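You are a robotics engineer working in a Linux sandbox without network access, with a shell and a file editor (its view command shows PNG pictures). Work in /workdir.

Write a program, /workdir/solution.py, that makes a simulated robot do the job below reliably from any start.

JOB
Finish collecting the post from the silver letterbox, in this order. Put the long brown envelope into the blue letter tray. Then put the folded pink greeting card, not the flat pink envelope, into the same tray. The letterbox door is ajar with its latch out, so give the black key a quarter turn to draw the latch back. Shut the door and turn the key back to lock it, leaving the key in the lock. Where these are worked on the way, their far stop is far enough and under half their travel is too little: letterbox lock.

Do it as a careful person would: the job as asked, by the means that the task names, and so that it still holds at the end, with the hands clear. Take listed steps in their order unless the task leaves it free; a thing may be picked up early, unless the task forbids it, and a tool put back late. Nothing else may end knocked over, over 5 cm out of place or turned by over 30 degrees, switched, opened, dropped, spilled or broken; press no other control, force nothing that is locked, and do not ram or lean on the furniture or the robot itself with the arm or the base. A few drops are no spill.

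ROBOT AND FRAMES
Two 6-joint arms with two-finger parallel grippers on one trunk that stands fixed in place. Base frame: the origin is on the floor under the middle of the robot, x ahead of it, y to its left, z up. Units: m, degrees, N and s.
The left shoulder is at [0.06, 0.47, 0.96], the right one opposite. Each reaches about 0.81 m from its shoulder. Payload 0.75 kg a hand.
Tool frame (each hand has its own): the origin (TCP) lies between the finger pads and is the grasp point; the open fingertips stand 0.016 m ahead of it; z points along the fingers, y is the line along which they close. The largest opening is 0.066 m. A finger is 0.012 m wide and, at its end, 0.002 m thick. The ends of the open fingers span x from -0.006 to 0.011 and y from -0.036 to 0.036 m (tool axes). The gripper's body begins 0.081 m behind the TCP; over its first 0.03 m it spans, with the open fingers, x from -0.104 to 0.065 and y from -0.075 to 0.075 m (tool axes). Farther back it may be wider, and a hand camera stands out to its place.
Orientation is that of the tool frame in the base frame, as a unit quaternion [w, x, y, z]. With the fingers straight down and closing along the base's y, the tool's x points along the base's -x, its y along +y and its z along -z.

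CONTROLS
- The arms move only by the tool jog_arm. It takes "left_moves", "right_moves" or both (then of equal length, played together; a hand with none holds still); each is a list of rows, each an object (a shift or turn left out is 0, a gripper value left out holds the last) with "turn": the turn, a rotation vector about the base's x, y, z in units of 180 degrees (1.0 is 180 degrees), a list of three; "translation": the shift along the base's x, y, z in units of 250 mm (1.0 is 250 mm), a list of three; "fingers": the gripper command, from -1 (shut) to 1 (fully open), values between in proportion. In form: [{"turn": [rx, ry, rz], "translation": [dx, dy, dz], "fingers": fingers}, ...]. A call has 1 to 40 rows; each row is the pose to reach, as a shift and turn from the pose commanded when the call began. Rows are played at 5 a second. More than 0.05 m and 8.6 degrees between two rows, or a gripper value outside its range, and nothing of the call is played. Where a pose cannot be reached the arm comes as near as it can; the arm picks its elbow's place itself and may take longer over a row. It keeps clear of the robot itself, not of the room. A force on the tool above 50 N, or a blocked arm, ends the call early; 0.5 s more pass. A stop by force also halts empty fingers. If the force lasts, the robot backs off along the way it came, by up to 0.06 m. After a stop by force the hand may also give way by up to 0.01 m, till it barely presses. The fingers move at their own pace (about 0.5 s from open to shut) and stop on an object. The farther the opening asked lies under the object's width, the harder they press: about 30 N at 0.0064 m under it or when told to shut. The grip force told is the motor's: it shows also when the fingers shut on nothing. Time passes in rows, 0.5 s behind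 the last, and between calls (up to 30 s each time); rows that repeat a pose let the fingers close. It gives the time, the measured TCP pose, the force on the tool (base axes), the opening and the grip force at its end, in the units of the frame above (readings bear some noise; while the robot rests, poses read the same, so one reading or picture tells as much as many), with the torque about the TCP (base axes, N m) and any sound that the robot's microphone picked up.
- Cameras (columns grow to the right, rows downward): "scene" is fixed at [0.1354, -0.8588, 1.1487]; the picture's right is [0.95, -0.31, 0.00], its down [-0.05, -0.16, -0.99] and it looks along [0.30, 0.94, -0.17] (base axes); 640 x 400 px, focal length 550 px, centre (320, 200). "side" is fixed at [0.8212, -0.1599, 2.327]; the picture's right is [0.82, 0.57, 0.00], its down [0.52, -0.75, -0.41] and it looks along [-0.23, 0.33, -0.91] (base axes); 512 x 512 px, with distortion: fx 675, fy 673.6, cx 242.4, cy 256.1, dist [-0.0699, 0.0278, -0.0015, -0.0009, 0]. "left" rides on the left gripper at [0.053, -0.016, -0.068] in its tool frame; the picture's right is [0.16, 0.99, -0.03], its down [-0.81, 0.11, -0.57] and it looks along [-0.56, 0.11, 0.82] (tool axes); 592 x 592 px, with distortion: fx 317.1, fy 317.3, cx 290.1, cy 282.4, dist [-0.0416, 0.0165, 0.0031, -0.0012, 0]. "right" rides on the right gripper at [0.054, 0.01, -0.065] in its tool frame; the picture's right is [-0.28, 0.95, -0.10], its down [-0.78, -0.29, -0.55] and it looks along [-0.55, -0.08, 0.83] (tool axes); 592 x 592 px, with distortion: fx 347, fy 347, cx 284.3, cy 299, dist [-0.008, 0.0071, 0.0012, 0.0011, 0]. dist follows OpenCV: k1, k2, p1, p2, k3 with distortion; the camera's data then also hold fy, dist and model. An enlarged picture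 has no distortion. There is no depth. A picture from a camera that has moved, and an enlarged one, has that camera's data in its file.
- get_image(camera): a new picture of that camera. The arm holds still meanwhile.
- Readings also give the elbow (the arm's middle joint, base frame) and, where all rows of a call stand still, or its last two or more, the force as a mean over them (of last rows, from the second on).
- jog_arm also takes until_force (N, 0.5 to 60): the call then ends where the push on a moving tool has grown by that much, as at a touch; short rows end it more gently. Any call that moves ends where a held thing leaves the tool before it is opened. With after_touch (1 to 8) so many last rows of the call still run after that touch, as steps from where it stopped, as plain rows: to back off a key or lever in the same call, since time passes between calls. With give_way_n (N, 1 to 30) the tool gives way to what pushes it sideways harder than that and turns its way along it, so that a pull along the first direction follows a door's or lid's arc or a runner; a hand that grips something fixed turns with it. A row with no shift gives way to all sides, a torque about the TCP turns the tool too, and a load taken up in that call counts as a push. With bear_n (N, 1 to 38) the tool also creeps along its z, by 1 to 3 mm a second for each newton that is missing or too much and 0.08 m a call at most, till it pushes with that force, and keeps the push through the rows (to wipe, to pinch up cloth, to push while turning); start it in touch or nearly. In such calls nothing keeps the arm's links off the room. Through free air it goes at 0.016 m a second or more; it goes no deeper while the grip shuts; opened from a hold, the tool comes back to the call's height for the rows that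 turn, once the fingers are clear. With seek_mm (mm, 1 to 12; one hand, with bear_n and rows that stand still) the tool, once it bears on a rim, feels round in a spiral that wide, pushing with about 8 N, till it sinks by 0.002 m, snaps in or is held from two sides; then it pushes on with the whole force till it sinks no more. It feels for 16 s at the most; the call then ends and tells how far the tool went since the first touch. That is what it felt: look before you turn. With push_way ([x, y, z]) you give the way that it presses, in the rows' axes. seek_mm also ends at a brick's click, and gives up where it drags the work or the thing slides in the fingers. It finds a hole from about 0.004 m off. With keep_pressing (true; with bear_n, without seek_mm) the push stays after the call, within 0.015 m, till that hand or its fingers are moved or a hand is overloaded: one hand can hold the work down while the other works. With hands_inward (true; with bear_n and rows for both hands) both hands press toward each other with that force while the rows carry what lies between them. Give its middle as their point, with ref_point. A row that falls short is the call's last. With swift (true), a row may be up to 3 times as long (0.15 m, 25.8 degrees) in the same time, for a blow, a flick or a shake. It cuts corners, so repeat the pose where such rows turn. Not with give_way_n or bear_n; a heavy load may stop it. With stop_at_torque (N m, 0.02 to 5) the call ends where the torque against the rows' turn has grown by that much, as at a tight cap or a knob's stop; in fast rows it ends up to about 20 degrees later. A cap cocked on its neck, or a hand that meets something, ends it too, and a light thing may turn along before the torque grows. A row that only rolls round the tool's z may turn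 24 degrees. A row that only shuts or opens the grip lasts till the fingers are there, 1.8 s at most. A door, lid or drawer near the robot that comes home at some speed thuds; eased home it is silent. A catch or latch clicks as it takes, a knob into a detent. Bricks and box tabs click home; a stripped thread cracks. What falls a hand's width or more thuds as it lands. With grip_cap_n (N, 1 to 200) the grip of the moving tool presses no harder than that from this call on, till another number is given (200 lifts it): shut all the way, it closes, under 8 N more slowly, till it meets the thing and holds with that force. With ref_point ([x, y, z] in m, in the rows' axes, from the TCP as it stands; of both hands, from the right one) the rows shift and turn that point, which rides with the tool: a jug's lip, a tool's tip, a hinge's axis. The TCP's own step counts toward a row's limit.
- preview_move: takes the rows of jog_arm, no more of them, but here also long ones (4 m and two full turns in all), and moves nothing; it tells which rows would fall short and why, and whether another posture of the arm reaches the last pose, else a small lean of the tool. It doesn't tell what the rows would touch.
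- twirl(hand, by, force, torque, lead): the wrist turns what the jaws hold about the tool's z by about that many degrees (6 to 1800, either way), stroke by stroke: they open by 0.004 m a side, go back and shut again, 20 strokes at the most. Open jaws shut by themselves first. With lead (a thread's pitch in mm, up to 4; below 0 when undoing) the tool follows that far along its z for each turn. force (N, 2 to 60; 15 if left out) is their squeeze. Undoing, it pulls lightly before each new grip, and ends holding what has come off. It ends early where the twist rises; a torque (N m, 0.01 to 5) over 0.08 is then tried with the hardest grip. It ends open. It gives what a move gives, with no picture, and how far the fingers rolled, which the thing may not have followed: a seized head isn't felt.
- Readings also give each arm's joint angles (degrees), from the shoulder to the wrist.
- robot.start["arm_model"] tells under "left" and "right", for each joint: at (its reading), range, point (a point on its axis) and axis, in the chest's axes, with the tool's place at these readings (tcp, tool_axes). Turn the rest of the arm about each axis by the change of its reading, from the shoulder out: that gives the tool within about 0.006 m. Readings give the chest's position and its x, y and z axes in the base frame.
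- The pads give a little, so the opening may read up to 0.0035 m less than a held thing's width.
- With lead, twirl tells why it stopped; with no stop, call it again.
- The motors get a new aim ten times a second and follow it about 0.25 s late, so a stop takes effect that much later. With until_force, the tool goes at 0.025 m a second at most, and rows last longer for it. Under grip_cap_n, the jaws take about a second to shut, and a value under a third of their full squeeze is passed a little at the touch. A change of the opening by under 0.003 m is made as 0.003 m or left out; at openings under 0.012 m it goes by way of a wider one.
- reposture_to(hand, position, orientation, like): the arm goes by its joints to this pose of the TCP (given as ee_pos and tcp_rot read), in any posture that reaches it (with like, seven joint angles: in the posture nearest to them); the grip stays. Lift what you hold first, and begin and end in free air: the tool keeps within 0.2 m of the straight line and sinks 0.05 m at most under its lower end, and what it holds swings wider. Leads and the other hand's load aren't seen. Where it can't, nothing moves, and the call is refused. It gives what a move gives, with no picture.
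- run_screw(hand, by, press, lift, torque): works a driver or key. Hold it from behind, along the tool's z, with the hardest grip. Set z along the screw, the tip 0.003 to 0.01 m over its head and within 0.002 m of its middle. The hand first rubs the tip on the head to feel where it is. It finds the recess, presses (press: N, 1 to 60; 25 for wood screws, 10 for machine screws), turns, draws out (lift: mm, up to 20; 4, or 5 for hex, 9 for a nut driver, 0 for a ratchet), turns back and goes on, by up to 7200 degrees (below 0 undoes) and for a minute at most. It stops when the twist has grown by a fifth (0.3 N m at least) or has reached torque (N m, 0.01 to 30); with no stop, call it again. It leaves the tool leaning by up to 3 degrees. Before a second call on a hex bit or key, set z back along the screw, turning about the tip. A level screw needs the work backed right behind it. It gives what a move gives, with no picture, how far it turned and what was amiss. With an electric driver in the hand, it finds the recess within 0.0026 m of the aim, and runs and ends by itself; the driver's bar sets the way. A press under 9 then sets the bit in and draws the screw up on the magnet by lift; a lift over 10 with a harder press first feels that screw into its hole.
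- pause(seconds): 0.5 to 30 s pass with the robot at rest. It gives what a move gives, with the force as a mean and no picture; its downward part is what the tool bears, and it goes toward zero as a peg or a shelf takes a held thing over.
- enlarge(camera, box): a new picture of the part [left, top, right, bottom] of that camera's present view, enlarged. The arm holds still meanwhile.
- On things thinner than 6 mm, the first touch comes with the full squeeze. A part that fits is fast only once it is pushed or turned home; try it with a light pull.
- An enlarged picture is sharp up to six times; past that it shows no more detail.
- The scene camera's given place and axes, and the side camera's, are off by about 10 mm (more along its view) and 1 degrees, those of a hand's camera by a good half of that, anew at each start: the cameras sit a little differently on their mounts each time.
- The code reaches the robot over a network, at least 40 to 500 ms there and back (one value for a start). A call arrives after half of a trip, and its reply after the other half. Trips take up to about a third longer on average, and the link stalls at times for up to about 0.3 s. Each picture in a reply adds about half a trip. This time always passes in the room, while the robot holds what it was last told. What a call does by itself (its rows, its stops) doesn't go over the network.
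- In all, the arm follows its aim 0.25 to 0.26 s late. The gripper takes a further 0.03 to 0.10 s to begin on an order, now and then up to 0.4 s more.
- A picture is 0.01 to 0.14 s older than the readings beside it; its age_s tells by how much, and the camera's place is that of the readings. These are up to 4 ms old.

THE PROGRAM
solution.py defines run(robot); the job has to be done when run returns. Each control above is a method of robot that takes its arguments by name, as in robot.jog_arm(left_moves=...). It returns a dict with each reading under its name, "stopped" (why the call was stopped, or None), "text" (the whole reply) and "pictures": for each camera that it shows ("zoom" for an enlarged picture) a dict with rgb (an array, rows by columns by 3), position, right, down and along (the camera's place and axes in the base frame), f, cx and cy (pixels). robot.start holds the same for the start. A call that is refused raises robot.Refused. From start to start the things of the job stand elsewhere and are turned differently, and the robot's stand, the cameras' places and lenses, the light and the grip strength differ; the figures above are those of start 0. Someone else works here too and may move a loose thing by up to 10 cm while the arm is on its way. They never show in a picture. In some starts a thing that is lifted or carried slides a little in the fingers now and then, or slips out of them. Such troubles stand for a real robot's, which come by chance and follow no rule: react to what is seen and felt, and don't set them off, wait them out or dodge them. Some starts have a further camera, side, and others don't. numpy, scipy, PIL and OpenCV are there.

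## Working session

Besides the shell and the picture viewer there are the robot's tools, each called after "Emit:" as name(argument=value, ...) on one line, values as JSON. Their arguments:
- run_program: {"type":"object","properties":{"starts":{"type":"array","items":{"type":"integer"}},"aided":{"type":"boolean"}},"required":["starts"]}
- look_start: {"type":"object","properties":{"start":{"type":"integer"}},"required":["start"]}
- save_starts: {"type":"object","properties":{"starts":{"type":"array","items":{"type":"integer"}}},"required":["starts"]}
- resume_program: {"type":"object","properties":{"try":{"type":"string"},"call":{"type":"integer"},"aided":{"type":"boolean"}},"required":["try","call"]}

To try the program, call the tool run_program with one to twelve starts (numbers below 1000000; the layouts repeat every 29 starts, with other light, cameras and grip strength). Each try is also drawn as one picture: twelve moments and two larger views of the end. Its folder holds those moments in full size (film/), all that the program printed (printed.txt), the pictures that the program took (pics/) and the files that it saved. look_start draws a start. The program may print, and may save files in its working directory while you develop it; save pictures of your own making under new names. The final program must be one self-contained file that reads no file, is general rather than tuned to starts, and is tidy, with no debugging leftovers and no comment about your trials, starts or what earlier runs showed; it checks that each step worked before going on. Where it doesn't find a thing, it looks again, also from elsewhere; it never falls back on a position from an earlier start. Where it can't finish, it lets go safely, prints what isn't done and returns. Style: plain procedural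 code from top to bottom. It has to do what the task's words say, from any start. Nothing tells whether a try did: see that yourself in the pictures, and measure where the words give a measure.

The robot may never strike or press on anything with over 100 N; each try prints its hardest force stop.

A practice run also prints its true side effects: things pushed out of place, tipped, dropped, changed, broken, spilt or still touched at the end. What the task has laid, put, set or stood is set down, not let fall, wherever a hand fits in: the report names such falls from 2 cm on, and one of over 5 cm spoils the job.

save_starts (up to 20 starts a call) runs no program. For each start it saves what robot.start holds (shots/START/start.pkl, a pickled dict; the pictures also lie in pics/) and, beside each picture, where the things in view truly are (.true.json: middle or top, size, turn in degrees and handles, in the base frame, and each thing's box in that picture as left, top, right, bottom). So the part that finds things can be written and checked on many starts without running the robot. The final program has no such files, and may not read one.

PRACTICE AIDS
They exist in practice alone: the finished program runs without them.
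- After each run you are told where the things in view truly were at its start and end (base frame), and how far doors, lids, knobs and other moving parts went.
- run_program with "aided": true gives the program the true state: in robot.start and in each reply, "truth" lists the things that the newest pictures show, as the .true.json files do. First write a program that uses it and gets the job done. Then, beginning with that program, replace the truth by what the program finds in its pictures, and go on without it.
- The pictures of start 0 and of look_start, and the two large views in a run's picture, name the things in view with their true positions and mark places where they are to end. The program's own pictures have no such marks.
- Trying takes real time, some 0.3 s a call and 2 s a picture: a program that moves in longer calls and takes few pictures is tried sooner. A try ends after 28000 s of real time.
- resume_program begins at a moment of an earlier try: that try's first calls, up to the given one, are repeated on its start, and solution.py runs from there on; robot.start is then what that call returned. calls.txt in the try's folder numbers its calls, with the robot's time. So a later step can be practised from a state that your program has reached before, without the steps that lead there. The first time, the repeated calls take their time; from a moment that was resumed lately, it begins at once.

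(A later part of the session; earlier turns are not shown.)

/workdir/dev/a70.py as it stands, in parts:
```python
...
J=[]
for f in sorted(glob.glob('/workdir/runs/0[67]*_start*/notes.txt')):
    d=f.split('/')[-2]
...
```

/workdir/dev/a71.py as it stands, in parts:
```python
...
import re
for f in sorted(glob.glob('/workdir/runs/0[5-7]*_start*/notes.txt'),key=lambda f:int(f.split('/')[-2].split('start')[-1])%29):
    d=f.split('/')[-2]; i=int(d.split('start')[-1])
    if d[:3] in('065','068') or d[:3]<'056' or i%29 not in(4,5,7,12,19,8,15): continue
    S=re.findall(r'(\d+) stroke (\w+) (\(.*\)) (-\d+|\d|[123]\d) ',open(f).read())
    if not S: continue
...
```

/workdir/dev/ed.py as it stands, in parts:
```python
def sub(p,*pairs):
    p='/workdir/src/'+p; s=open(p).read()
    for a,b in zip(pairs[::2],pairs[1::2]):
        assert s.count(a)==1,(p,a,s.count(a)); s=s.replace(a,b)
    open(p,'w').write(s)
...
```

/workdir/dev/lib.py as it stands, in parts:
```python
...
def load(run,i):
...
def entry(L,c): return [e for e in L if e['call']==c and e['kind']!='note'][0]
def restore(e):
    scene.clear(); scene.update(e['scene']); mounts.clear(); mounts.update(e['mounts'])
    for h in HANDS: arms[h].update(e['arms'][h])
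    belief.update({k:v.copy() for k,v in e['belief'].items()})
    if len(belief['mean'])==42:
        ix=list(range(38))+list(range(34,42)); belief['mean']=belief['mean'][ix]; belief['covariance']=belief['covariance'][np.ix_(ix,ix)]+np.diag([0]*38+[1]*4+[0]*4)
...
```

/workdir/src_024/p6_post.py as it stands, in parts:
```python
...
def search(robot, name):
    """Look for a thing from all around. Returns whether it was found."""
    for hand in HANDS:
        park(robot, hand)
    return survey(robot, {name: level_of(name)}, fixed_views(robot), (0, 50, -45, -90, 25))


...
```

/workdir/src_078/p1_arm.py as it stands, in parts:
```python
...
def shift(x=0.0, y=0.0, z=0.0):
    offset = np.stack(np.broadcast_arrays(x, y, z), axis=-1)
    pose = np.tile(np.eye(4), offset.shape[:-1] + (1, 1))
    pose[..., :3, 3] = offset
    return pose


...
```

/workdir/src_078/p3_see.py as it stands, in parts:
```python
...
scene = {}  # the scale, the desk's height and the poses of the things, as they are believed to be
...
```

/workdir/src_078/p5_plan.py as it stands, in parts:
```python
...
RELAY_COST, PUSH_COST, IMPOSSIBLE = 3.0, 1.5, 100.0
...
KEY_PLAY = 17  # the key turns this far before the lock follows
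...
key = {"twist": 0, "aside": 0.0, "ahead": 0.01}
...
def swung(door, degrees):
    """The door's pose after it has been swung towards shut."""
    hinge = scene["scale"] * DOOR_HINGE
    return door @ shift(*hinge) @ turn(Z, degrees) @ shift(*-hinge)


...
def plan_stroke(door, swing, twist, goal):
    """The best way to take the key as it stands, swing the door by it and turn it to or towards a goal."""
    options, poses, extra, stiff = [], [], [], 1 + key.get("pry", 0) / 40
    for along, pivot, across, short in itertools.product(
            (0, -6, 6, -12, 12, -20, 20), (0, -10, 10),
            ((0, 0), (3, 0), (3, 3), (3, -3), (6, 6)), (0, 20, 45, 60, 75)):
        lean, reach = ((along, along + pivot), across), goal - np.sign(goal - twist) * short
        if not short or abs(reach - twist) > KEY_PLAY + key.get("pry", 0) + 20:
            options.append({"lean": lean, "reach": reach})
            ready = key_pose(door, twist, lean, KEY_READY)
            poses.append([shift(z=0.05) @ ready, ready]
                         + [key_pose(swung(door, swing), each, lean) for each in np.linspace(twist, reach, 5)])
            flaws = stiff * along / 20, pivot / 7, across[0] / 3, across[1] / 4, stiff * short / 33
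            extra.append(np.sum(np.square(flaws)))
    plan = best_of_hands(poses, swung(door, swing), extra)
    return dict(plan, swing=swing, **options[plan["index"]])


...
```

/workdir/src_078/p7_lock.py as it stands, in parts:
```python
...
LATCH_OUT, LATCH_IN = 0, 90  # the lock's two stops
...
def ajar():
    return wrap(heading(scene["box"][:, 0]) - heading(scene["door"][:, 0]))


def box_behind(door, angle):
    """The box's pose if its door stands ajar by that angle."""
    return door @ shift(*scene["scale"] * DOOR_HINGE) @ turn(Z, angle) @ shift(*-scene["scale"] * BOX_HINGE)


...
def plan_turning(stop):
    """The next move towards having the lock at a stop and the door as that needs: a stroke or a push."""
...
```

```bash
cd /workdir; cat > dev/a72.py <<'EOF'
# simulated locking sequences for all layouts and lock stiffnesses
from lib import *
import re,time
from multiprocessing import Pool
def sim(a):
    f,c=a; L=pickle.load(open(f,'rb')); e=entry(L,c+1); out=[]; t0=time.time(); n=0
    for pry in(0,13,25,38):
        restore(e); key.clear(); key.update(e['key']); key.update(pry=pry,twist=88); o=''
        for _ in range(8):
            p=plan_turning(LATCH_OUT); n+=1
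            if p['cost']>=IMPOSSIBLE: o+='DEAD@%d'%key['twist']; break
            ang=max(0,ajar()-p['swing']); scene['door']=swung(scene['door'],min(p['swing'],ajar()))@shift(0.004); scene['box']=box_behind(scene['door'],ang)
            if 'grip' in p: o+='P'; continue
            (a0,a1),(c0,c1)=p['lean']; o+=p['hand'][0]+('' if not(a0 or a1 or c0 or c1) else '%d,%d'%(a0,a1)+('X%g'%c0 if c0 else '')+('u%d'%c1 if c1 else ''))
            key['twist']=max(0,p['reach']+KEY_PLAY+pry)
            if key['twist']<4: break
        out.append(o)
    return out,(time.time()-t0)/n
J={}
for f in sorted(glob.glob('/workdir/runs/0[67]*_start*/notes.txt')):
    d=f.split('/')[-2]; i=int(d.split('start')[-1])
    S=re.findall(r'(\d+) stroke (\w+) (\(.*\)) (-\d+|\d|[123]\d) ',open(f).read())
    if d[:3] in('063','064','066','075','077','079') and S: J[i%29]=(f.replace('notes.txt','log.pkl'),int(S[1][0]))
R=Pool(4).map(sim,[J[k] for k in sorted(J)])
for k,(o,t) in zip(sorted(J),R):
    if re.search(r'X|u|DEAD|2\d',' '.join(o)): print(k,' | '.join(o))
print(len(R),'s/plan',np.mean([t for o,t in R]).round(2))
EOF
echo OLD; python3 dev/a72.py; python3 - <<'EOF'
import sys; sys.path.insert(0,'dev')
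from ed import sub
sub('p5_plan.py','''and turn it to or towards a goal."""
''','''and turn it to or towards a goal.

    A lean across the level bow is the last resort, because it levers the letterbox round.
    """
''',
'''            (0, -6, 6, -12, 12, -20, 20), (0, -10, 10),
            ((0, 0), (3, 0), (3, 3), (3, -3), (6, 6)), (0, 20, 45, 60, 75)):''',
'''            (0, -6, 6, -12, 12, -20, 20, -27, 27), (0, -6, 6, -12, 12),
            ((0, 0), (0, 4), (0, -4), (2, 4), (2, -4), (5, 0)), (0, 20, 35, 50, 70)):''',
'across[0] / 3,','across[0],')
EOF
echo NEW; python3 dev/a72.py
```

```text
OLD
stroke left ((-6, -6), (0, 0)) -27 0.4 ajar 15.5
stroke left ((0, 0), (0, 0)) -40 0.4 ajar 15.5
stroke left ((0, 0), (0, 0)) -52 0.6 ajar 15.5
stroke left ((0, 0), (0, 0)) -65 0.9 ajar 15.5
stroke right ((0, 0), (0, 0)) -27 0.0 ajar 15.0
stroke right ((0, 0), (0, 0)) -40 0.0 ajar 15.0
stroke right ((0, 0), (0, 0)) -52 0.0 ajar 15.0
stroke right ((0, 0), (0, 0)) -65 0.2 ajar 15.0
stroke right ((-6, -6), (0, 0)) -27 1.1 ajar 15.0
stroke right ((-6, -6), (0, 0)) -20 1.8 ajar 15.0
stroke right ((6, 6), (0, 0)) -40 0.5 ajar 0.0
stroke right ((0, 0), (3, 3)) -52 2.5 ajar 15.0
stroke right ((0, 0), (0, 0)) -52 0.7 ajar 0.0
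stroke right ((0, 0), (3, 3)) -65 2.9 ajar 15.0
stroke right ((0, 0), (0, 0)) -65 1.1 ajar 0.0
stroke right ((0, -10), (3, 3)) -27 4.4 ajar 19.5
stroke right ((0, 0), (0, 0)) -27 0.7 ajar 0.0
stroke right ((0, -10), (3, 3)) -40 4.4 ajar 19.5
stroke right ((0, 0), (0, 0)) -40 0.7 ajar 0.0
stroke right ((0, -10), (3, 3)) -52 4.5 ajar 19.5
stroke right ((0, 0), (0, 0)) -52 1.0 ajar 0.0
stroke right ((0, -10), (3, 3)) -65 5.0 ajar 19.5
stroke right ((0, 0), (0, 0)) -65 1.5 ajar 0.0
stroke right ((0, 0), (0, 0)) -27 0.0 ajar 15.0
stroke right ((0, 0), (0, 0)) -40 0.0 ajar 15.0
stroke right ((0, 0), (0, 0)) -52 0.0 ajar 15.0
stroke right ((0, 0), (0, 0)) -65 0.1 ajar 15.0
stroke left ((0, 0), (0, 0)) -27 0.0 ajar 16.5
stroke left ((0, 0), (0, 0)) -40 0.0 ajar 16.5
stroke left ((0, 0), (0, 0)) -52 0.0 ajar 16.5
stroke left ((0, 0), (0, 0)) -65 0.0 ajar 16.5
stroke left ((-20, -20), (3, -3)) -7 4.0 ajar 17.0
stroke right ((0, 0), (0, 0)) -27 0.8 ajar 0.0
stroke right ((0, -10), (3, 3)) -40 4.4 ajar 17.0
stroke right ((0, 0), (0, 0)) -40 0.8 ajar 0.0
stroke right ((0, -10), (3, 3)) -52 4.5 ajar 17.0
stroke right ((0, 0), (0, 0)) -52 0.9 ajar 0.0
stroke right ((0, -10), (3, 3)) -65 4.8 ajar 17.0
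stroke right ((0, 0), (0, 0)) -65 1.3 ajar 0.0
stroke right ((0, -10), (3, 0)) -27 4.0 ajar 14.5
stroke right ((0, -10), (3, 0)) -20 4.6 ajar 14.5
stroke right ((6, 6), (0, 0)) -40 0.9 ajar 0.0
stroke right ((0, -10), (3, 0)) -32 5.0 ajar 14.5
stroke right ((6, 6), (0, 0)) -52 1.0 ajar 0.0
stroke right ((6, -4), (6, 6)) -65 9.3 ajar 14.5
stroke right ((6, -4), (3, 0)) -65 4.4 ajar 0.0
stroke left ((-20, -30), (3, -3)) 18 7.8 ajar 14.5
stroke right ((0, 0), (3, 3)) -27 2.5 ajar 0.0
stroke right ((0, -10), (6, 6)) -40 9.3 ajar 14.5
stroke right ((0, 0), (3, 3)) -20 3.1 ajar 0.0
stroke right ((6, 6), (0, 0)) -40 1.0 ajar 0.0
stroke right ((0, -10), (6, 6)) -32 10.1 ajar 14.5
stroke right ((0, 0), (3, 3)) -32 3.5 ajar 0.0
stroke right ((6, 6), (0, 0)) -52 1.1 ajar 0.0
stroke right ((0, -10), (6, 6)) -20 16.1 ajar 14.5
stroke right ((6, -4), (3, 0)) -65 4.5 ajar 0.0
stroke right ((-6, -6), (0, 0)) -27 0.8 ajar 14.5
stroke right ((0, 0), (0, 0)) -40 0.8 ajar 14.5
stroke right ((0, 0), (0, 0)) -52 0.9 ajar 14.5
stroke right ((0, 0), (0, 0)) -65 1.2 ajar 14.5
stroke left ((-6, -6), (0, 0)) -27 0.4 ajar 8.0
stroke left ((-6, -6), (0, 0)) -40 0.5 ajar 8.0
stroke left ((0, 0), (0, 0)) -52 0.5 ajar 8.0
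stroke left ((0, 0), (0, 0)) -65 0.6 ajar 8.0
stroke right ((0, 0), (0, 0)) -27 0.4 ajar 10.5
stroke right ((0, 0), (0, 0)) -40 0.4 ajar 10.5
stroke right ((0, 0), (0, 0)) -52 0.7 ajar 10.5
stroke right ((0, 0), (0, 0)) -65 1.2 ajar 10.5
stroke right ((0, 0), (0, 0)) -27 0.0 ajar 12.0
stroke right ((0, 0), (0, 0)) -40 0.0 ajar 12.0
stroke right ((0, 0), (0, 0)) -52 0.0 ajar 12.0
stroke right ((0, 0), (0, 0)) -65 0.1 ajar 12.0
stroke left ((-12, -12), (0, 0)) -27 1.4 ajar 9.5
stroke left ((-12, -12), (0, 0)) -40 1.9 ajar 9.5
stroke left ((0, 0), (0, 0)) -40 0.2 ajar 0.0
stroke left ((-12, -12), (0, 0)) -52 2.5 ajar 9.5
stroke left ((0, 0), (0, 0)) -52 0.3 ajar 0.0
stroke left ((0, -10), (0, 0)) -65 3.5 ajar 9.5
stroke left ((0, 0), (0, 0)) -65 0.6 ajar 0.0
stroke left ((0, 0), (0, 0)) -27 1.5 ajar 8.0
stroke left ((0, 0), (0, 0)) -40 1.5 ajar 8.0
stroke left ((0, 0), (0, 0)) -52 1.5 ajar 8.0
stroke left ((0, 0), (0, 0)) -65 1.5 ajar 8.0
stroke left ((-12, -12), (0, 0)) -7 1.5 ajar 15.5
stroke right ((20, 20), (0, 0)) -27 1.9 ajar 0.0
stroke left ((-12, -12), (3, 0)) -20 3.1 ajar 15.5
stroke right ((12, 12), (3, 0)) -40 2.5 ajar 0.0
stroke left ((-12, -12), (3, 0)) -32 3.9 ajar 15.5
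stroke right ((12, 12), (3, 0)) -52 2.8 ajar 0.0
stroke left ((-12, -12), (3, 0)) -20 10.2 ajar 15.5
stroke left ((-6, -6), (6, 6)) -45 9.0 ajar 0.0
stroke right ((12, 12), (3, 0)) -65 3.3 ajar 0.0
stroke right ((0, 0), (0, 0)) -27 0.8 ajar 9.5
stroke right ((0, 0), (0, 0)) -40 0.8 ajar 9.5
stroke right ((0, 0), (0, 0)) -52 1.1 ajar 9.5
stroke right ((0, 0), (0, 0)) -65 1.5 ajar 9.5
stroke left ((-6, -6), (0, 0)) -27 0.6 ajar 17.0
stroke left ((-6, -6), (0, 0)) -40 0.8 ajar 17.0
stroke left ((0, 0), (0, 0)) -52 0.9 ajar 17.0
stroke left ((0, 0), (0, 0)) -65 1.0 ajar 17.0
stroke right ((0, -10), (3, 0)) -27 4.0 ajar 15.0
stroke right ((0, -10), (3, 0)) -40 4.0 ajar 15.0
stroke right ((0, -10), (3, 0)) -32 4.9 ajar 15.0
stroke right ((6, 6), (0, 0)) -52 1.0 ajar 0.0
stroke right ((6, -4), (6, 6)) -65 9.3 ajar 15.0
stroke right ((6, -4), (3, 0)) -65 4.4 ajar 0.0
stroke right ((0, 0), (0, 0)) -27 0.0 ajar 16.5
stroke right ((0, 0), (0, 0)) -40 0.0 ajar 16.5
stroke right ((0, 0), (0, 0)) -52 0.3 ajar 16.5
stroke right ((0, 0), (0, 0)) -65 1.1 ajar 16.5
stroke left ((0, 0), (0, 0)) -27 0.3 ajar 7.0
stroke left ((0, 0), (0, 0)) -40 0.3 ajar 7.0
stroke left ((0, 0), (0, 0)) -52 0.3 ajar 7.0
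stroke left ((0, 0), (0, 0)) -65 0.6 ajar 7.0
stroke right ((-6, -6), (0, 0)) -27 0.3 ajar 13.5
stroke right ((-6, -6), (0, 0)) -40 0.5 ajar 13.5
stroke right ((0, 0), (0, 0)) -52 0.6 ajar 13.5
stroke right ((0, 0), (0, 0)) -65 0.9 ajar 13.5
stroke left ((-20, -20), (3, -3)) -7 3.8 ajar 15.5
stroke left ((-20, -20), (0, 0)) 48 6.9 ajar 0.0
stroke left ((-20, -20), (0, 0)) 18 3.5 ajar 0.0
stroke left ((-20, -20), (6, 6)) -7 8.4 ajar 0.0
stroke left ((-20, -20), (0, 0)) 48 7.0 ajar 0.0
stroke left ((-20, -20), (0, 0)) 18 3.6 ajar 0.0
stroke left ((-20, -20), (6, 6)) -7 8.6 ajar 0.0
stroke left ((-20, -20), (3, 0)) 48 8.0 ajar 0.0
stroke left ((-20, -20), (3, -3)) 5 7.4 ajar 15.5
stroke left ((-20, -20), (6, 6)) -20 114.1 ajar 0.0
stroke left ((-20, -20), (3, -3)) -7 10.0 ajar 15.5
stroke right ((6, 6), (6, 6)) -32 139.6 ajar 0.0
stroke left ((-20, -20), (3, -3)) -5 18.8 ajar 15.5
stroke right ((6, -4), (6, 6)) -45 147.7 ajar 0.0
stroke left ((0, 0), (0, 0)) -27 0.1 ajar 7.5
stroke left ((0, 0), (0, 0)) -40 0.1 ajar 7.5
stroke left ((0, 0), (0, 0)) -52 0.4 ajar 7.5
stroke left ((0, 0), (0, 0)) -65 0.9 ajar 7.5
stroke left ((-12, -12), (0, 0)) -27 1.0 ajar 9.5
stroke left ((-12, -12), (0, 0)) -40 1.5 ajar 9.5
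stroke left ((0, 0), (0, 0)) -52 1.6 ajar 9.5
stroke left ((0, 0), (0, 0)) -65 1.6 ajar 9.5
stroke left ((0, 0), (0, 0)) -27 0.3 ajar 9.5
stroke left ((0, 0), (0, 0)) -40 0.3 ajar 9.5
stroke left ((0, 0), (0, 0)) -52 0.3 ajar 9.5
stroke left ((0, 0), (0, 0)) -65 0.6 ajar 9.5
stroke left ((0, 0), (0, 0)) -27 0.0 ajar 16.5
stroke left ((0, 0), (0, 0)) -40 0.0 ajar 16.5
stroke left ((0, 0), (0, 0)) -52 0.0 ajar 16.5
stroke left ((0, 0), (0, 0)) -65 0.1 ajar 16.5
stroke right ((0, 0), (0, 0)) -27 0.2 ajar 14.5
stroke right ((0, 0), (0, 0)) -40 0.2 ajar 14.5
stroke right ((0, 0), (0, 0)) -52 0.4 ajar 14.5
stroke right ((0, 0), (0, 0)) -65 0.8 ajar 14.5
stroke right ((0, 0), (0, 0)) -27 0.1 ajar 15.5
stroke right ((0, 0), (0, 0)) -40 0.1 ajar 15.5
stroke right ((0, 0), (0, 0)) -52 0.4 ajar 15.5
stroke right ((0, 0), (0, 0)) -65 0.9 ajar 15.5
5 r0,-10X3 | r0,-10X3r6,6 | r0,-10X3r6,6 | Pr6,-4X3
7 l-20,-20X3u-3l-20,-20l-20,-20l-20,-20X6u6l-20,-20l-20,-20l-20,-20X6u6l-20,-20X3 | l-20,-20X3u-3DEAD@35 | l-20,-20X3u-3DEAD@35 | l-20,-20X3u-3DEAD@50
12 Pr0,0X3u3 | Pr0,0X3u3r6,6 | Pr0,0X3u3r6,6 | Pr6,-4X3
14 l-12,-12r20,20 | l-12,-12X3r12,12X3 | l-12,-12X3r12,12X3 | l-12,-12X3l-6,-6X6u6r12,12X3
19 r0,-10X3 | r0,-10X3 | r0,-10X3r6,6 | Pr6,-4X3
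29 s/plan 1.09
NEW
stroke left ((-12, -18), (0, 0)) -27 1.4 ajar 9.5
stroke left ((-12, -12), (0, 0)) -40 1.9 ajar 9.5
stroke left ((0, 0), (0, 0)) -40 0.2 ajar 0.0
stroke left ((-6, -12), (0, 0)) -52 2.0 ajar 9.5
stroke left ((0, 0), (0, 0)) -52 0.3 ajar 0.0
stroke left ((-6, -12), (0, 0)) -65 2.5 ajar 9.5
stroke left ((0, 0), (0, 0)) -65 0.6 ajar 0.0
stroke left ((0, 0), (0, 0)) -27 1.5 ajar 8.0
stroke left ((0, 0), (0, 0)) -40 1.5 ajar 8.0
stroke left ((0, 0), (0, 0)) -52 1.5 ajar 8.0
stroke left ((0, 0), (0, 0)) -65 1.5 ajar 8.0
stroke left ((-27, -27), (0, -4)) 8 5.0 ajar 14.5
stroke right ((6, 0), (0, 4)) -27 2.7 ajar 0.0
stroke left ((-27, -27), (0, -4)) 10 9.3 ajar 14.5
stroke right ((6, 0), (0, 4)) -40 2.8 ajar 0.0
stroke right ((0, -12), (2, 4)) -32 9.9 ajar 14.5
stroke right ((6, 0), (0, 4)) -52 2.9 ajar 0.0
stroke right ((0, -12), (2, 4)) -30 13.2 ajar 14.5
stroke right ((6, 0), (0, 4)) -65 3.2 ajar 0.0
stroke right ((-6, -6), (0, 0)) -27 0.8 ajar 14.5
stroke right ((0, 0), (0, 0)) -40 0.8 ajar 14.5
stroke right ((0, 0), (0, 0)) -52 0.9 ajar 14.5
stroke right ((0, 0), (0, 0)) -65 1.2 ajar 14.5
stroke right ((0, 0), (0, 0)) -27 0.0 ajar 15.0
stroke right ((0, 0), (0, 0)) -40 0.0 ajar 15.0
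stroke right ((0, 0), (0, 0)) -52 0.0 ajar 15.0
stroke right ((0, 0), (0, 0)) -65 0.1 ajar 15.0
stroke left ((0, 0), (0, 0)) -27 0.0 ajar 16.5
stroke left ((0, 0), (0, 0)) -40 0.0 ajar 16.5
stroke left ((0, 0), (0, 0)) -52 0.0 ajar 16.5
stroke left ((0, 0), (0, 0)) -65 0.0 ajar 16.5
stroke right ((-6, -6), (0, 0)) -27 0.3 ajar 13.5
stroke right ((-6, -6), (0, 0)) -40 0.5 ajar 13.5
stroke right ((0, 0), (0, 0)) -52 0.6 ajar 13.5
stroke right ((0, 0), (0, 0)) -65 0.9 ajar 13.5
stroke left ((-27, -27), (0, 0)) -7 3.3 ajar 15.5
stroke right ((27, 27), (5, 0)) -27 27.8 ajar 0.0
stroke left ((-27, -27), (0, 0)) -5 6.2 ajar 15.5
stroke right ((12, 18), (2, 4)) -40 147.8 ajar 0.0
stroke left ((-27, -27), (0, 0)) -2 11.8 ajar 15.5
stroke left ((-27, -27), (0, 0)) -2 11.8 ajar 0.0
stroke right ((6, 6), (2, 4)) -52 166.3 ajar 0.0
stroke left ((-20, -26), (0, 0)) 5 22.5 ajar 15.5
stroke right ((6, -6), (2, 4)) -65 164.0 ajar 0.0
stroke right ((-6, -6), (0, 0)) -27 1.1 ajar 15.0
stroke right ((0, -6), (0, 0)) -40 1.3 ajar 15.0
stroke right ((0, -6), (0, 0)) -52 1.6 ajar 15.0
stroke right ((0, -6), (0, 0)) -65 2.0 ajar 15.0
stroke right ((-6, -6), (0, 4)) 23 4.4 ajar 19.5
stroke right ((0, 0), (0, 0)) -27 0.7 ajar 0.0
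stroke right ((0, -12), (0, 4)) -40 4.6 ajar 19.5
stroke right ((0, 0), (0, 0)) -40 0.7 ajar 0.0
stroke right ((0, -12), (0, 4)) -52 4.9 ajar 19.5
stroke right ((0, 0), (0, 0)) -52 1.0 ajar 0.0
stroke right ((0, -12), (0, 4)) -65 5.4 ajar 19.5
stroke right ((0, 0), (0, 0)) -65 1.5 ajar 0.0
stroke left ((-6, -6), (0, 0)) -27 0.6 ajar 17.0
stroke left ((-6, -6), (0, 0)) -40 0.8 ajar 17.0
stroke left ((0, 0), (0, 0)) -52 0.9 ajar 17.0
stroke left ((0, 0), (0, 0)) -65 1.0 ajar 17.0
stroke right ((6, -6), (0, 4)) -27 4.8 ajar 15.0
stroke right ((6, 0), (0, 4)) -27 2.7 ajar 0.0
stroke right ((6, -6), (0, 4)) -40 4.9 ajar 15.0
stroke right ((6, 0), (0, 4)) -40 2.8 ajar 0.0
stroke right ((6, -6), (0, 4)) -52 4.9 ajar 15.0
stroke right ((6, 0), (0, 4)) -52 2.8 ajar 0.0
stroke right ((6, -6), (0, 4)) -65 5.1 ajar 15.0
stroke right ((6, 0), (0, 4)) -65 3.1 ajar 0.0
stroke right ((0, 0), (0, 0)) -27 0.0 ajar 12.0
stroke right ((0, 0), (0, 0)) -40 0.0 ajar 12.0
stroke right ((0, 0), (0, 0)) -52 0.0 ajar 12.0
stroke right ((0, 0), (0, 0)) -65 0.1 ajar 12.0
stroke right ((0, -6), (0, 4)) -27 2.6 ajar 17.0
stroke right ((0, 0), (0, 0)) -27 0.8 ajar 0.0
stroke right ((0, -6), (0, 4)) -40 2.6 ajar 17.0
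stroke right ((0, 0), (0, 0)) -40 0.8 ajar 0.0
stroke right ((0, -6), (0, 4)) -52 2.7 ajar 17.0
stroke right ((0, 0), (0, 0)) -52 0.9 ajar 0.0
stroke right ((0, -6), (0, 4)) -65 3.1 ajar 17.0
stroke right ((0, 0), (0, 0)) -65 1.3 ajar 0.0
stroke right ((6, -6), (0, 4)) -27 4.9 ajar 14.5
stroke right ((6, 0), (0, 4)) -27 2.7 ajar 0.0
stroke right ((6, -6), (0, 4)) -40 4.9 ajar 14.5
stroke right ((6, 0), (0, 4)) -40 2.8 ajar 0.0
stroke right ((6, -6), (0, 4)) -52 5.0 ajar 14.5
stroke right ((6, 0), (0, 4)) -52 2.9 ajar 0.0
stroke right ((6, -6), (0, 4)) -65 5.2 ajar 14.5
stroke right ((6, 0), (0, 4)) -65 3.1 ajar 0.0
stroke left ((-12, -12), (0, 0)) -7 1.5 ajar 15.5
stroke right ((20, 20), (0, 0)) -27 1.9 ajar 0.0
stroke left ((-20, -20), (0, 0)) -20 3.3 ajar 15.5
stroke right ((20, 20), (0, 0)) -40 2.6 ajar 0.0
stroke left ((-12, -12), (0, 0)) -17 4.9 ajar 15.5
stroke right ((20, 20), (2, 4)) -52 115.3 ajar 0.0
stroke left ((-12, -12), (0, 0)) -15 11.0 ajar 15.5
stroke right ((6, 6), (2, 4)) -65 131.9 ajar 0.0
stroke right ((0, 0), (0, 0)) -27 0.8 ajar 9.5
stroke right ((0, 0), (0, 0)) -40 0.8 ajar 9.5
stroke right ((0, 0), (0, 0)) -52 1.1 ajar 9.5
stroke right ((0, 0), (0, 0)) -65 1.5 ajar 9.5
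stroke left ((-6, -6), (0, 0)) -27 0.4 ajar 8.0
stroke left ((-6, -6), (0, 0)) -40 0.5 ajar 8.0
stroke left ((0, 0), (0, 0)) -52 0.5 ajar 8.0
stroke left ((0, 0), (0, 0)) -65 0.6 ajar 8.0
stroke right ((0, 0), (0, 0)) -27 0.4 ajar 10.5
stroke right ((0, 0), (0, 0)) -40 0.4 ajar 10.5
stroke right ((0, 0), (0, 0)) -52 0.7 ajar 10.5
stroke right ((0, 0), (0, 0)) -65 1.2 ajar 10.5
stroke right ((0, 0), (0, 0)) -27 0.0 ajar 16.5
stroke right ((0, 0), (0, 0)) -40 0.0 ajar 16.5
stroke right ((0, 0), (0, 0)) -52 0.3 ajar 16.5
stroke right ((0, 0), (0, 0)) -65 1.1 ajar 16.5
stroke left ((0, 0), (0, 0)) -27 0.3 ajar 7.0
stroke left ((0, 0), (0, 0)) -40 0.3 ajar 7.0
stroke left ((0, 0), (0, 0)) -52 0.3 ajar 7.0
stroke left ((0, 0), (0, 0)) -65 0.6 ajar 7.0
stroke left ((-6, -6), (0, 0)) -27 0.4 ajar 15.5
stroke left ((0, 0), (0, 0)) -40 0.4 ajar 15.5
stroke left ((0, 0), (0, 0)) -52 0.6 ajar 15.5
stroke left ((0, 0), (0, 0)) -65 0.9 ajar 15.5
stroke right ((0, 0), (0, 0)) -27 0.0 ajar 15.0
stroke right ((0, 0), (0, 0)) -40 0.0 ajar 15.0
stroke right ((0, 0), (0, 0)) -52 0.0 ajar 15.0
stroke right ((0, 0), (0, 0)) -65 0.2 ajar 15.0
stroke left ((0, 0), (0, 0)) -27 0.1 ajar 7.5
stroke left ((0, 0), (0, 0)) -40 0.1 ajar 7.5
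stroke left ((0, 0), (0, 0)) -52 0.4 ajar 7.5
stroke left ((0, 0), (0, 0)) -65 0.9 ajar 7.5
stroke left ((-12, -12), (0, 0)) -27 1.0 ajar 9.5
stroke left ((-6, -12), (0, 0)) -40 1.4 ajar 9.5
stroke left ((0, 0), (0, 0)) -52 1.6 ajar 9.5
stroke left ((0, 0), (0, 0)) -65 1.6 ajar 9.5
stroke left ((0, 0), (0, 0)) -27 0.3 ajar 9.5
stroke left ((0, 0), (0, 0)) -40 0.3 ajar 9.5
stroke left ((0, 0), (0, 0)) -52 0.3 ajar 9.5
stroke left ((0, 0), (0, 0)) -65 0.6 ajar 9.5
stroke left ((0, 0), (0, 0)) -27 0.0 ajar 16.5
stroke left ((0, 0), (0, 0)) -40 0.0 ajar 16.5
stroke left ((0, 0), (0, 0)) -52 0.0 ajar 16.5
stroke left ((0, 0), (0, 0)) -65 0.1 ajar 16.5
stroke right ((0, 0), (0, 0)) -27 0.2 ajar 14.5
stroke right ((0, 0), (0, 0)) -40 0.2 ajar 14.5
stroke right ((0, 0), (0, 0)) -52 0.4 ajar 14.5
stroke right ((0, 0), (0, 0)) -65 0.8 ajar 14.5
stroke right ((0, 0), (0, 0)) -27 0.1 ajar 15.5
stroke right ((0, 0), (0, 0)) -40 0.1 ajar 15.5
stroke right ((0, 0), (0, 0)) -52 0.4 ajar 15.5
stroke right ((0, 0), (0, 0)) -65 0.9 ajar 15.5
5 Pr6,0u4 | Pr6,0u4 | Pr6,0u4 | Pr6,0u4
7 l-27,-27r27,27X5 | l-27,-27DEAD@25 | Pl-27,-27DEAD@40 | l-20,-26DEAD@60
12 Pr6,0u4 | Pr6,0u4 | Pr6,0u4 | Pr6,0u4
14 l-12,-12r20,20 | l-20,-20r20,20 | l-12,-12DEAD@25 | l-12,-12DEAD@40
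19 Pr6,0u4 | Pr6,0u4 | Pr6,0u4 | Pr6,0u4
29 s/plan 2.75
```

```bash
cd /workdir && diff src_078/p5_plan.py src/p5_plan.py; for f in src/*.py; do cmp $f src_078/$(basename $f); done; grep -n "def plan_stroke" -A95 src/p5_plan.py
```

```text
319c319,322
<     """The best way to take the key as it stands, swing the door by it and turn it to or towards a goal."""
---
>     """The best way to take the key as it stands, swing the door by it and turn it to or towards a goal.
> 
>     A lean across the level bow is the last resort, because it levers the letterbox round.
>     """
322,323c325,326
<             (0, -6, 6, -12, 12, -20, 20), (0, -10, 10),
<             ((0, 0), (3, 0), (3, 3), (3, -3), (6, 6)), (0, 20, 45, 60, 75)):
---
>             (0, -6, 6, -12, 12, -20, 20, -27, 27), (0, -6, 6, -12, 12),
>             ((0, 0), (0, 4), (0, -4), (2, 4), (2, -4), (5, 0)), (0, 20, 35, 50, 70)):
330c333
<             flaws = stiff * along / 20, pivot / 7, across[0] / 3, across[1] / 4, stiff * short / 33
---
>             flaws = stiff * along / 20, pivot / 7, across[0], across[1] / 4, stiff * short / 33
src/p5_plan.py src_078/p5_plan.py differ: byte 17029, line 319
318:def plan_stroke(door, swing, twist, goal):
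319-    """The best way to take the key as it stands, swing the door by it and turn it to or towards a goal.
320-
321-    A lean across the level bow is the last resort, because it levers the letterbox round.
322-    """
323-    options, poses, extra, stiff = [], [], [], 1 + key.get("pry", 0) / 40
324-    for along, pivot, across, short in itertools.product(
325-            (0, -6, 6, -12, 12, -20, 20, -27, 27), (0, -6, 6, -12, 12),
326-            ((0, 0), (0, 4), (0, -4), (2, 4), (2, -4), (5, 0)), (0, 20, 35, 50, 70)):
327-        lean, reach = ((along, along + pivot), across), goal - np.sign(goal - twist) * short
328-        if not short or abs(reach - twist) > KEY_PLAY + key.get("pry", 0) + 20:
329-            options.append({"lean": lean, "reach": reach})
330-            ready = key_pose(door, twist, lean, KEY_READY)
331-            poses.append([shift(z=0.05) @ ready, ready]
332-                         + [key_pose(swung(door, swing), each, lean) for each in np.linspace(twist, reach, 5)])
333-            flaws = stiff * along / 20, pivot / 7, across[0], across[1] / 4, stiff * short / 33
334-            extra.append(np.sum(np.square(flaws)))
335-    plan = best_of_hands(poses, swung(door, swing), extra)
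336-    return dict(plan, swing=swing, **options[plan["index"]])
337-
338-
339-def plan_push(door, swing):
340-    """The best way to swing the door by pushing it with the fingertips."""
341-    yaw, pitch, roll = combinations((-30, 0, 30), (10, 25, 40, 55), (-90, 0, 90, 180))
342-    grips = shift(*scene["scale"] * PUSH_SPOT) @ pinch(yaw, pitch, roll)
343-    way = np.array([door @ shift(-0.05, 0, 0.03), door @ shift(-0.03), swung(door, swing)])
344-    plan = best_of_hands(way @ grips[:, None], swung(door, swing), (yaw**2 + pitch**2) / 2000)
345-    return dict(plan, swing=swing, grip=grips[plan["index"]])
```

```bash
cd /workdir && cat dev/a72.py; wc -l src/*.py
```

```text
# simulated locking sequences for all layouts and lock stiffnesses
from lib import *
import re,time
from multiprocessing import Pool
def sim(a):
    f,c=a; L=pickle.load(open(f,'rb')); e=entry(L,c+1); out=[]; t0=time.time(); n=0
    for pry in(0,13,25,38):
        restore(e); key.clear(); key.update(e['key']); key.update(pry=pry,twist=88); o=''
        for _ in range(8):
            p=plan_turning(LATCH_OUT); n+=1
            if p['cost']>=IMPOSSIBLE: o+='DEAD@%d'%key['twist']; break
            ang=max(0,ajar()-p['swing']); scene['door']=swung(scene['door'],min(p['swing'],ajar()))@shift(0.004); scene['box']=box_behind(scene['door'],ang)
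            if 'grip' in p: o+='P'; continue
            (a0,a1),(c0,c1)=p['lean']; o+=p['hand'][0]+('' if not(a0 or a1 or c0 or c1) else '%d,%d'%(a0,a1)+('X%g'%c0 if c0 else '')+('u%d'%c1 if c1 else ''))
            key['twist']=max(0,p['reach']+KEY_PLAY+pry)
            if key['twist']<4: break
        out.append(o)
    return out,(time.time()-t0)/n
J={}
for f in sorted(glob.glob('/workdir/runs/0[67]*_start*/notes.txt')):
    d=f.split('/')[-2]; i=int(d.split('start')[-1])
    S=re.findall(r'(\d+) stroke (\w+) (\(.*\)) (-\d+|\d|[123]\d) ',open(f).read())
    if d[:3] in('063','064','066','075','077','079') and S: J[i%29]=(f.replace('notes.txt','log.pkl'),int(S[1][0]))
R=Pool(4).map(sim,[J[k] for k in sorted(J)])
for k,(o,t) in zip(sorted(J),R):
    if re.search(r'X|u|DEAD|2\d',' '.join(o)): print(k,' | '.join(o))
print(len(R),'s/plan',np.mean([t for o,t in R]).round(2))
  302 src/p1_arm.py
  129 src/p2_shapes.py
  331 src/p3_see.py
  132 src/p4_things.py
  345 src/p5_plan.py
  288 src/p6_post.py
  244 src/p7_lock.py
   30 src/p9_run.py
 1801 total
```

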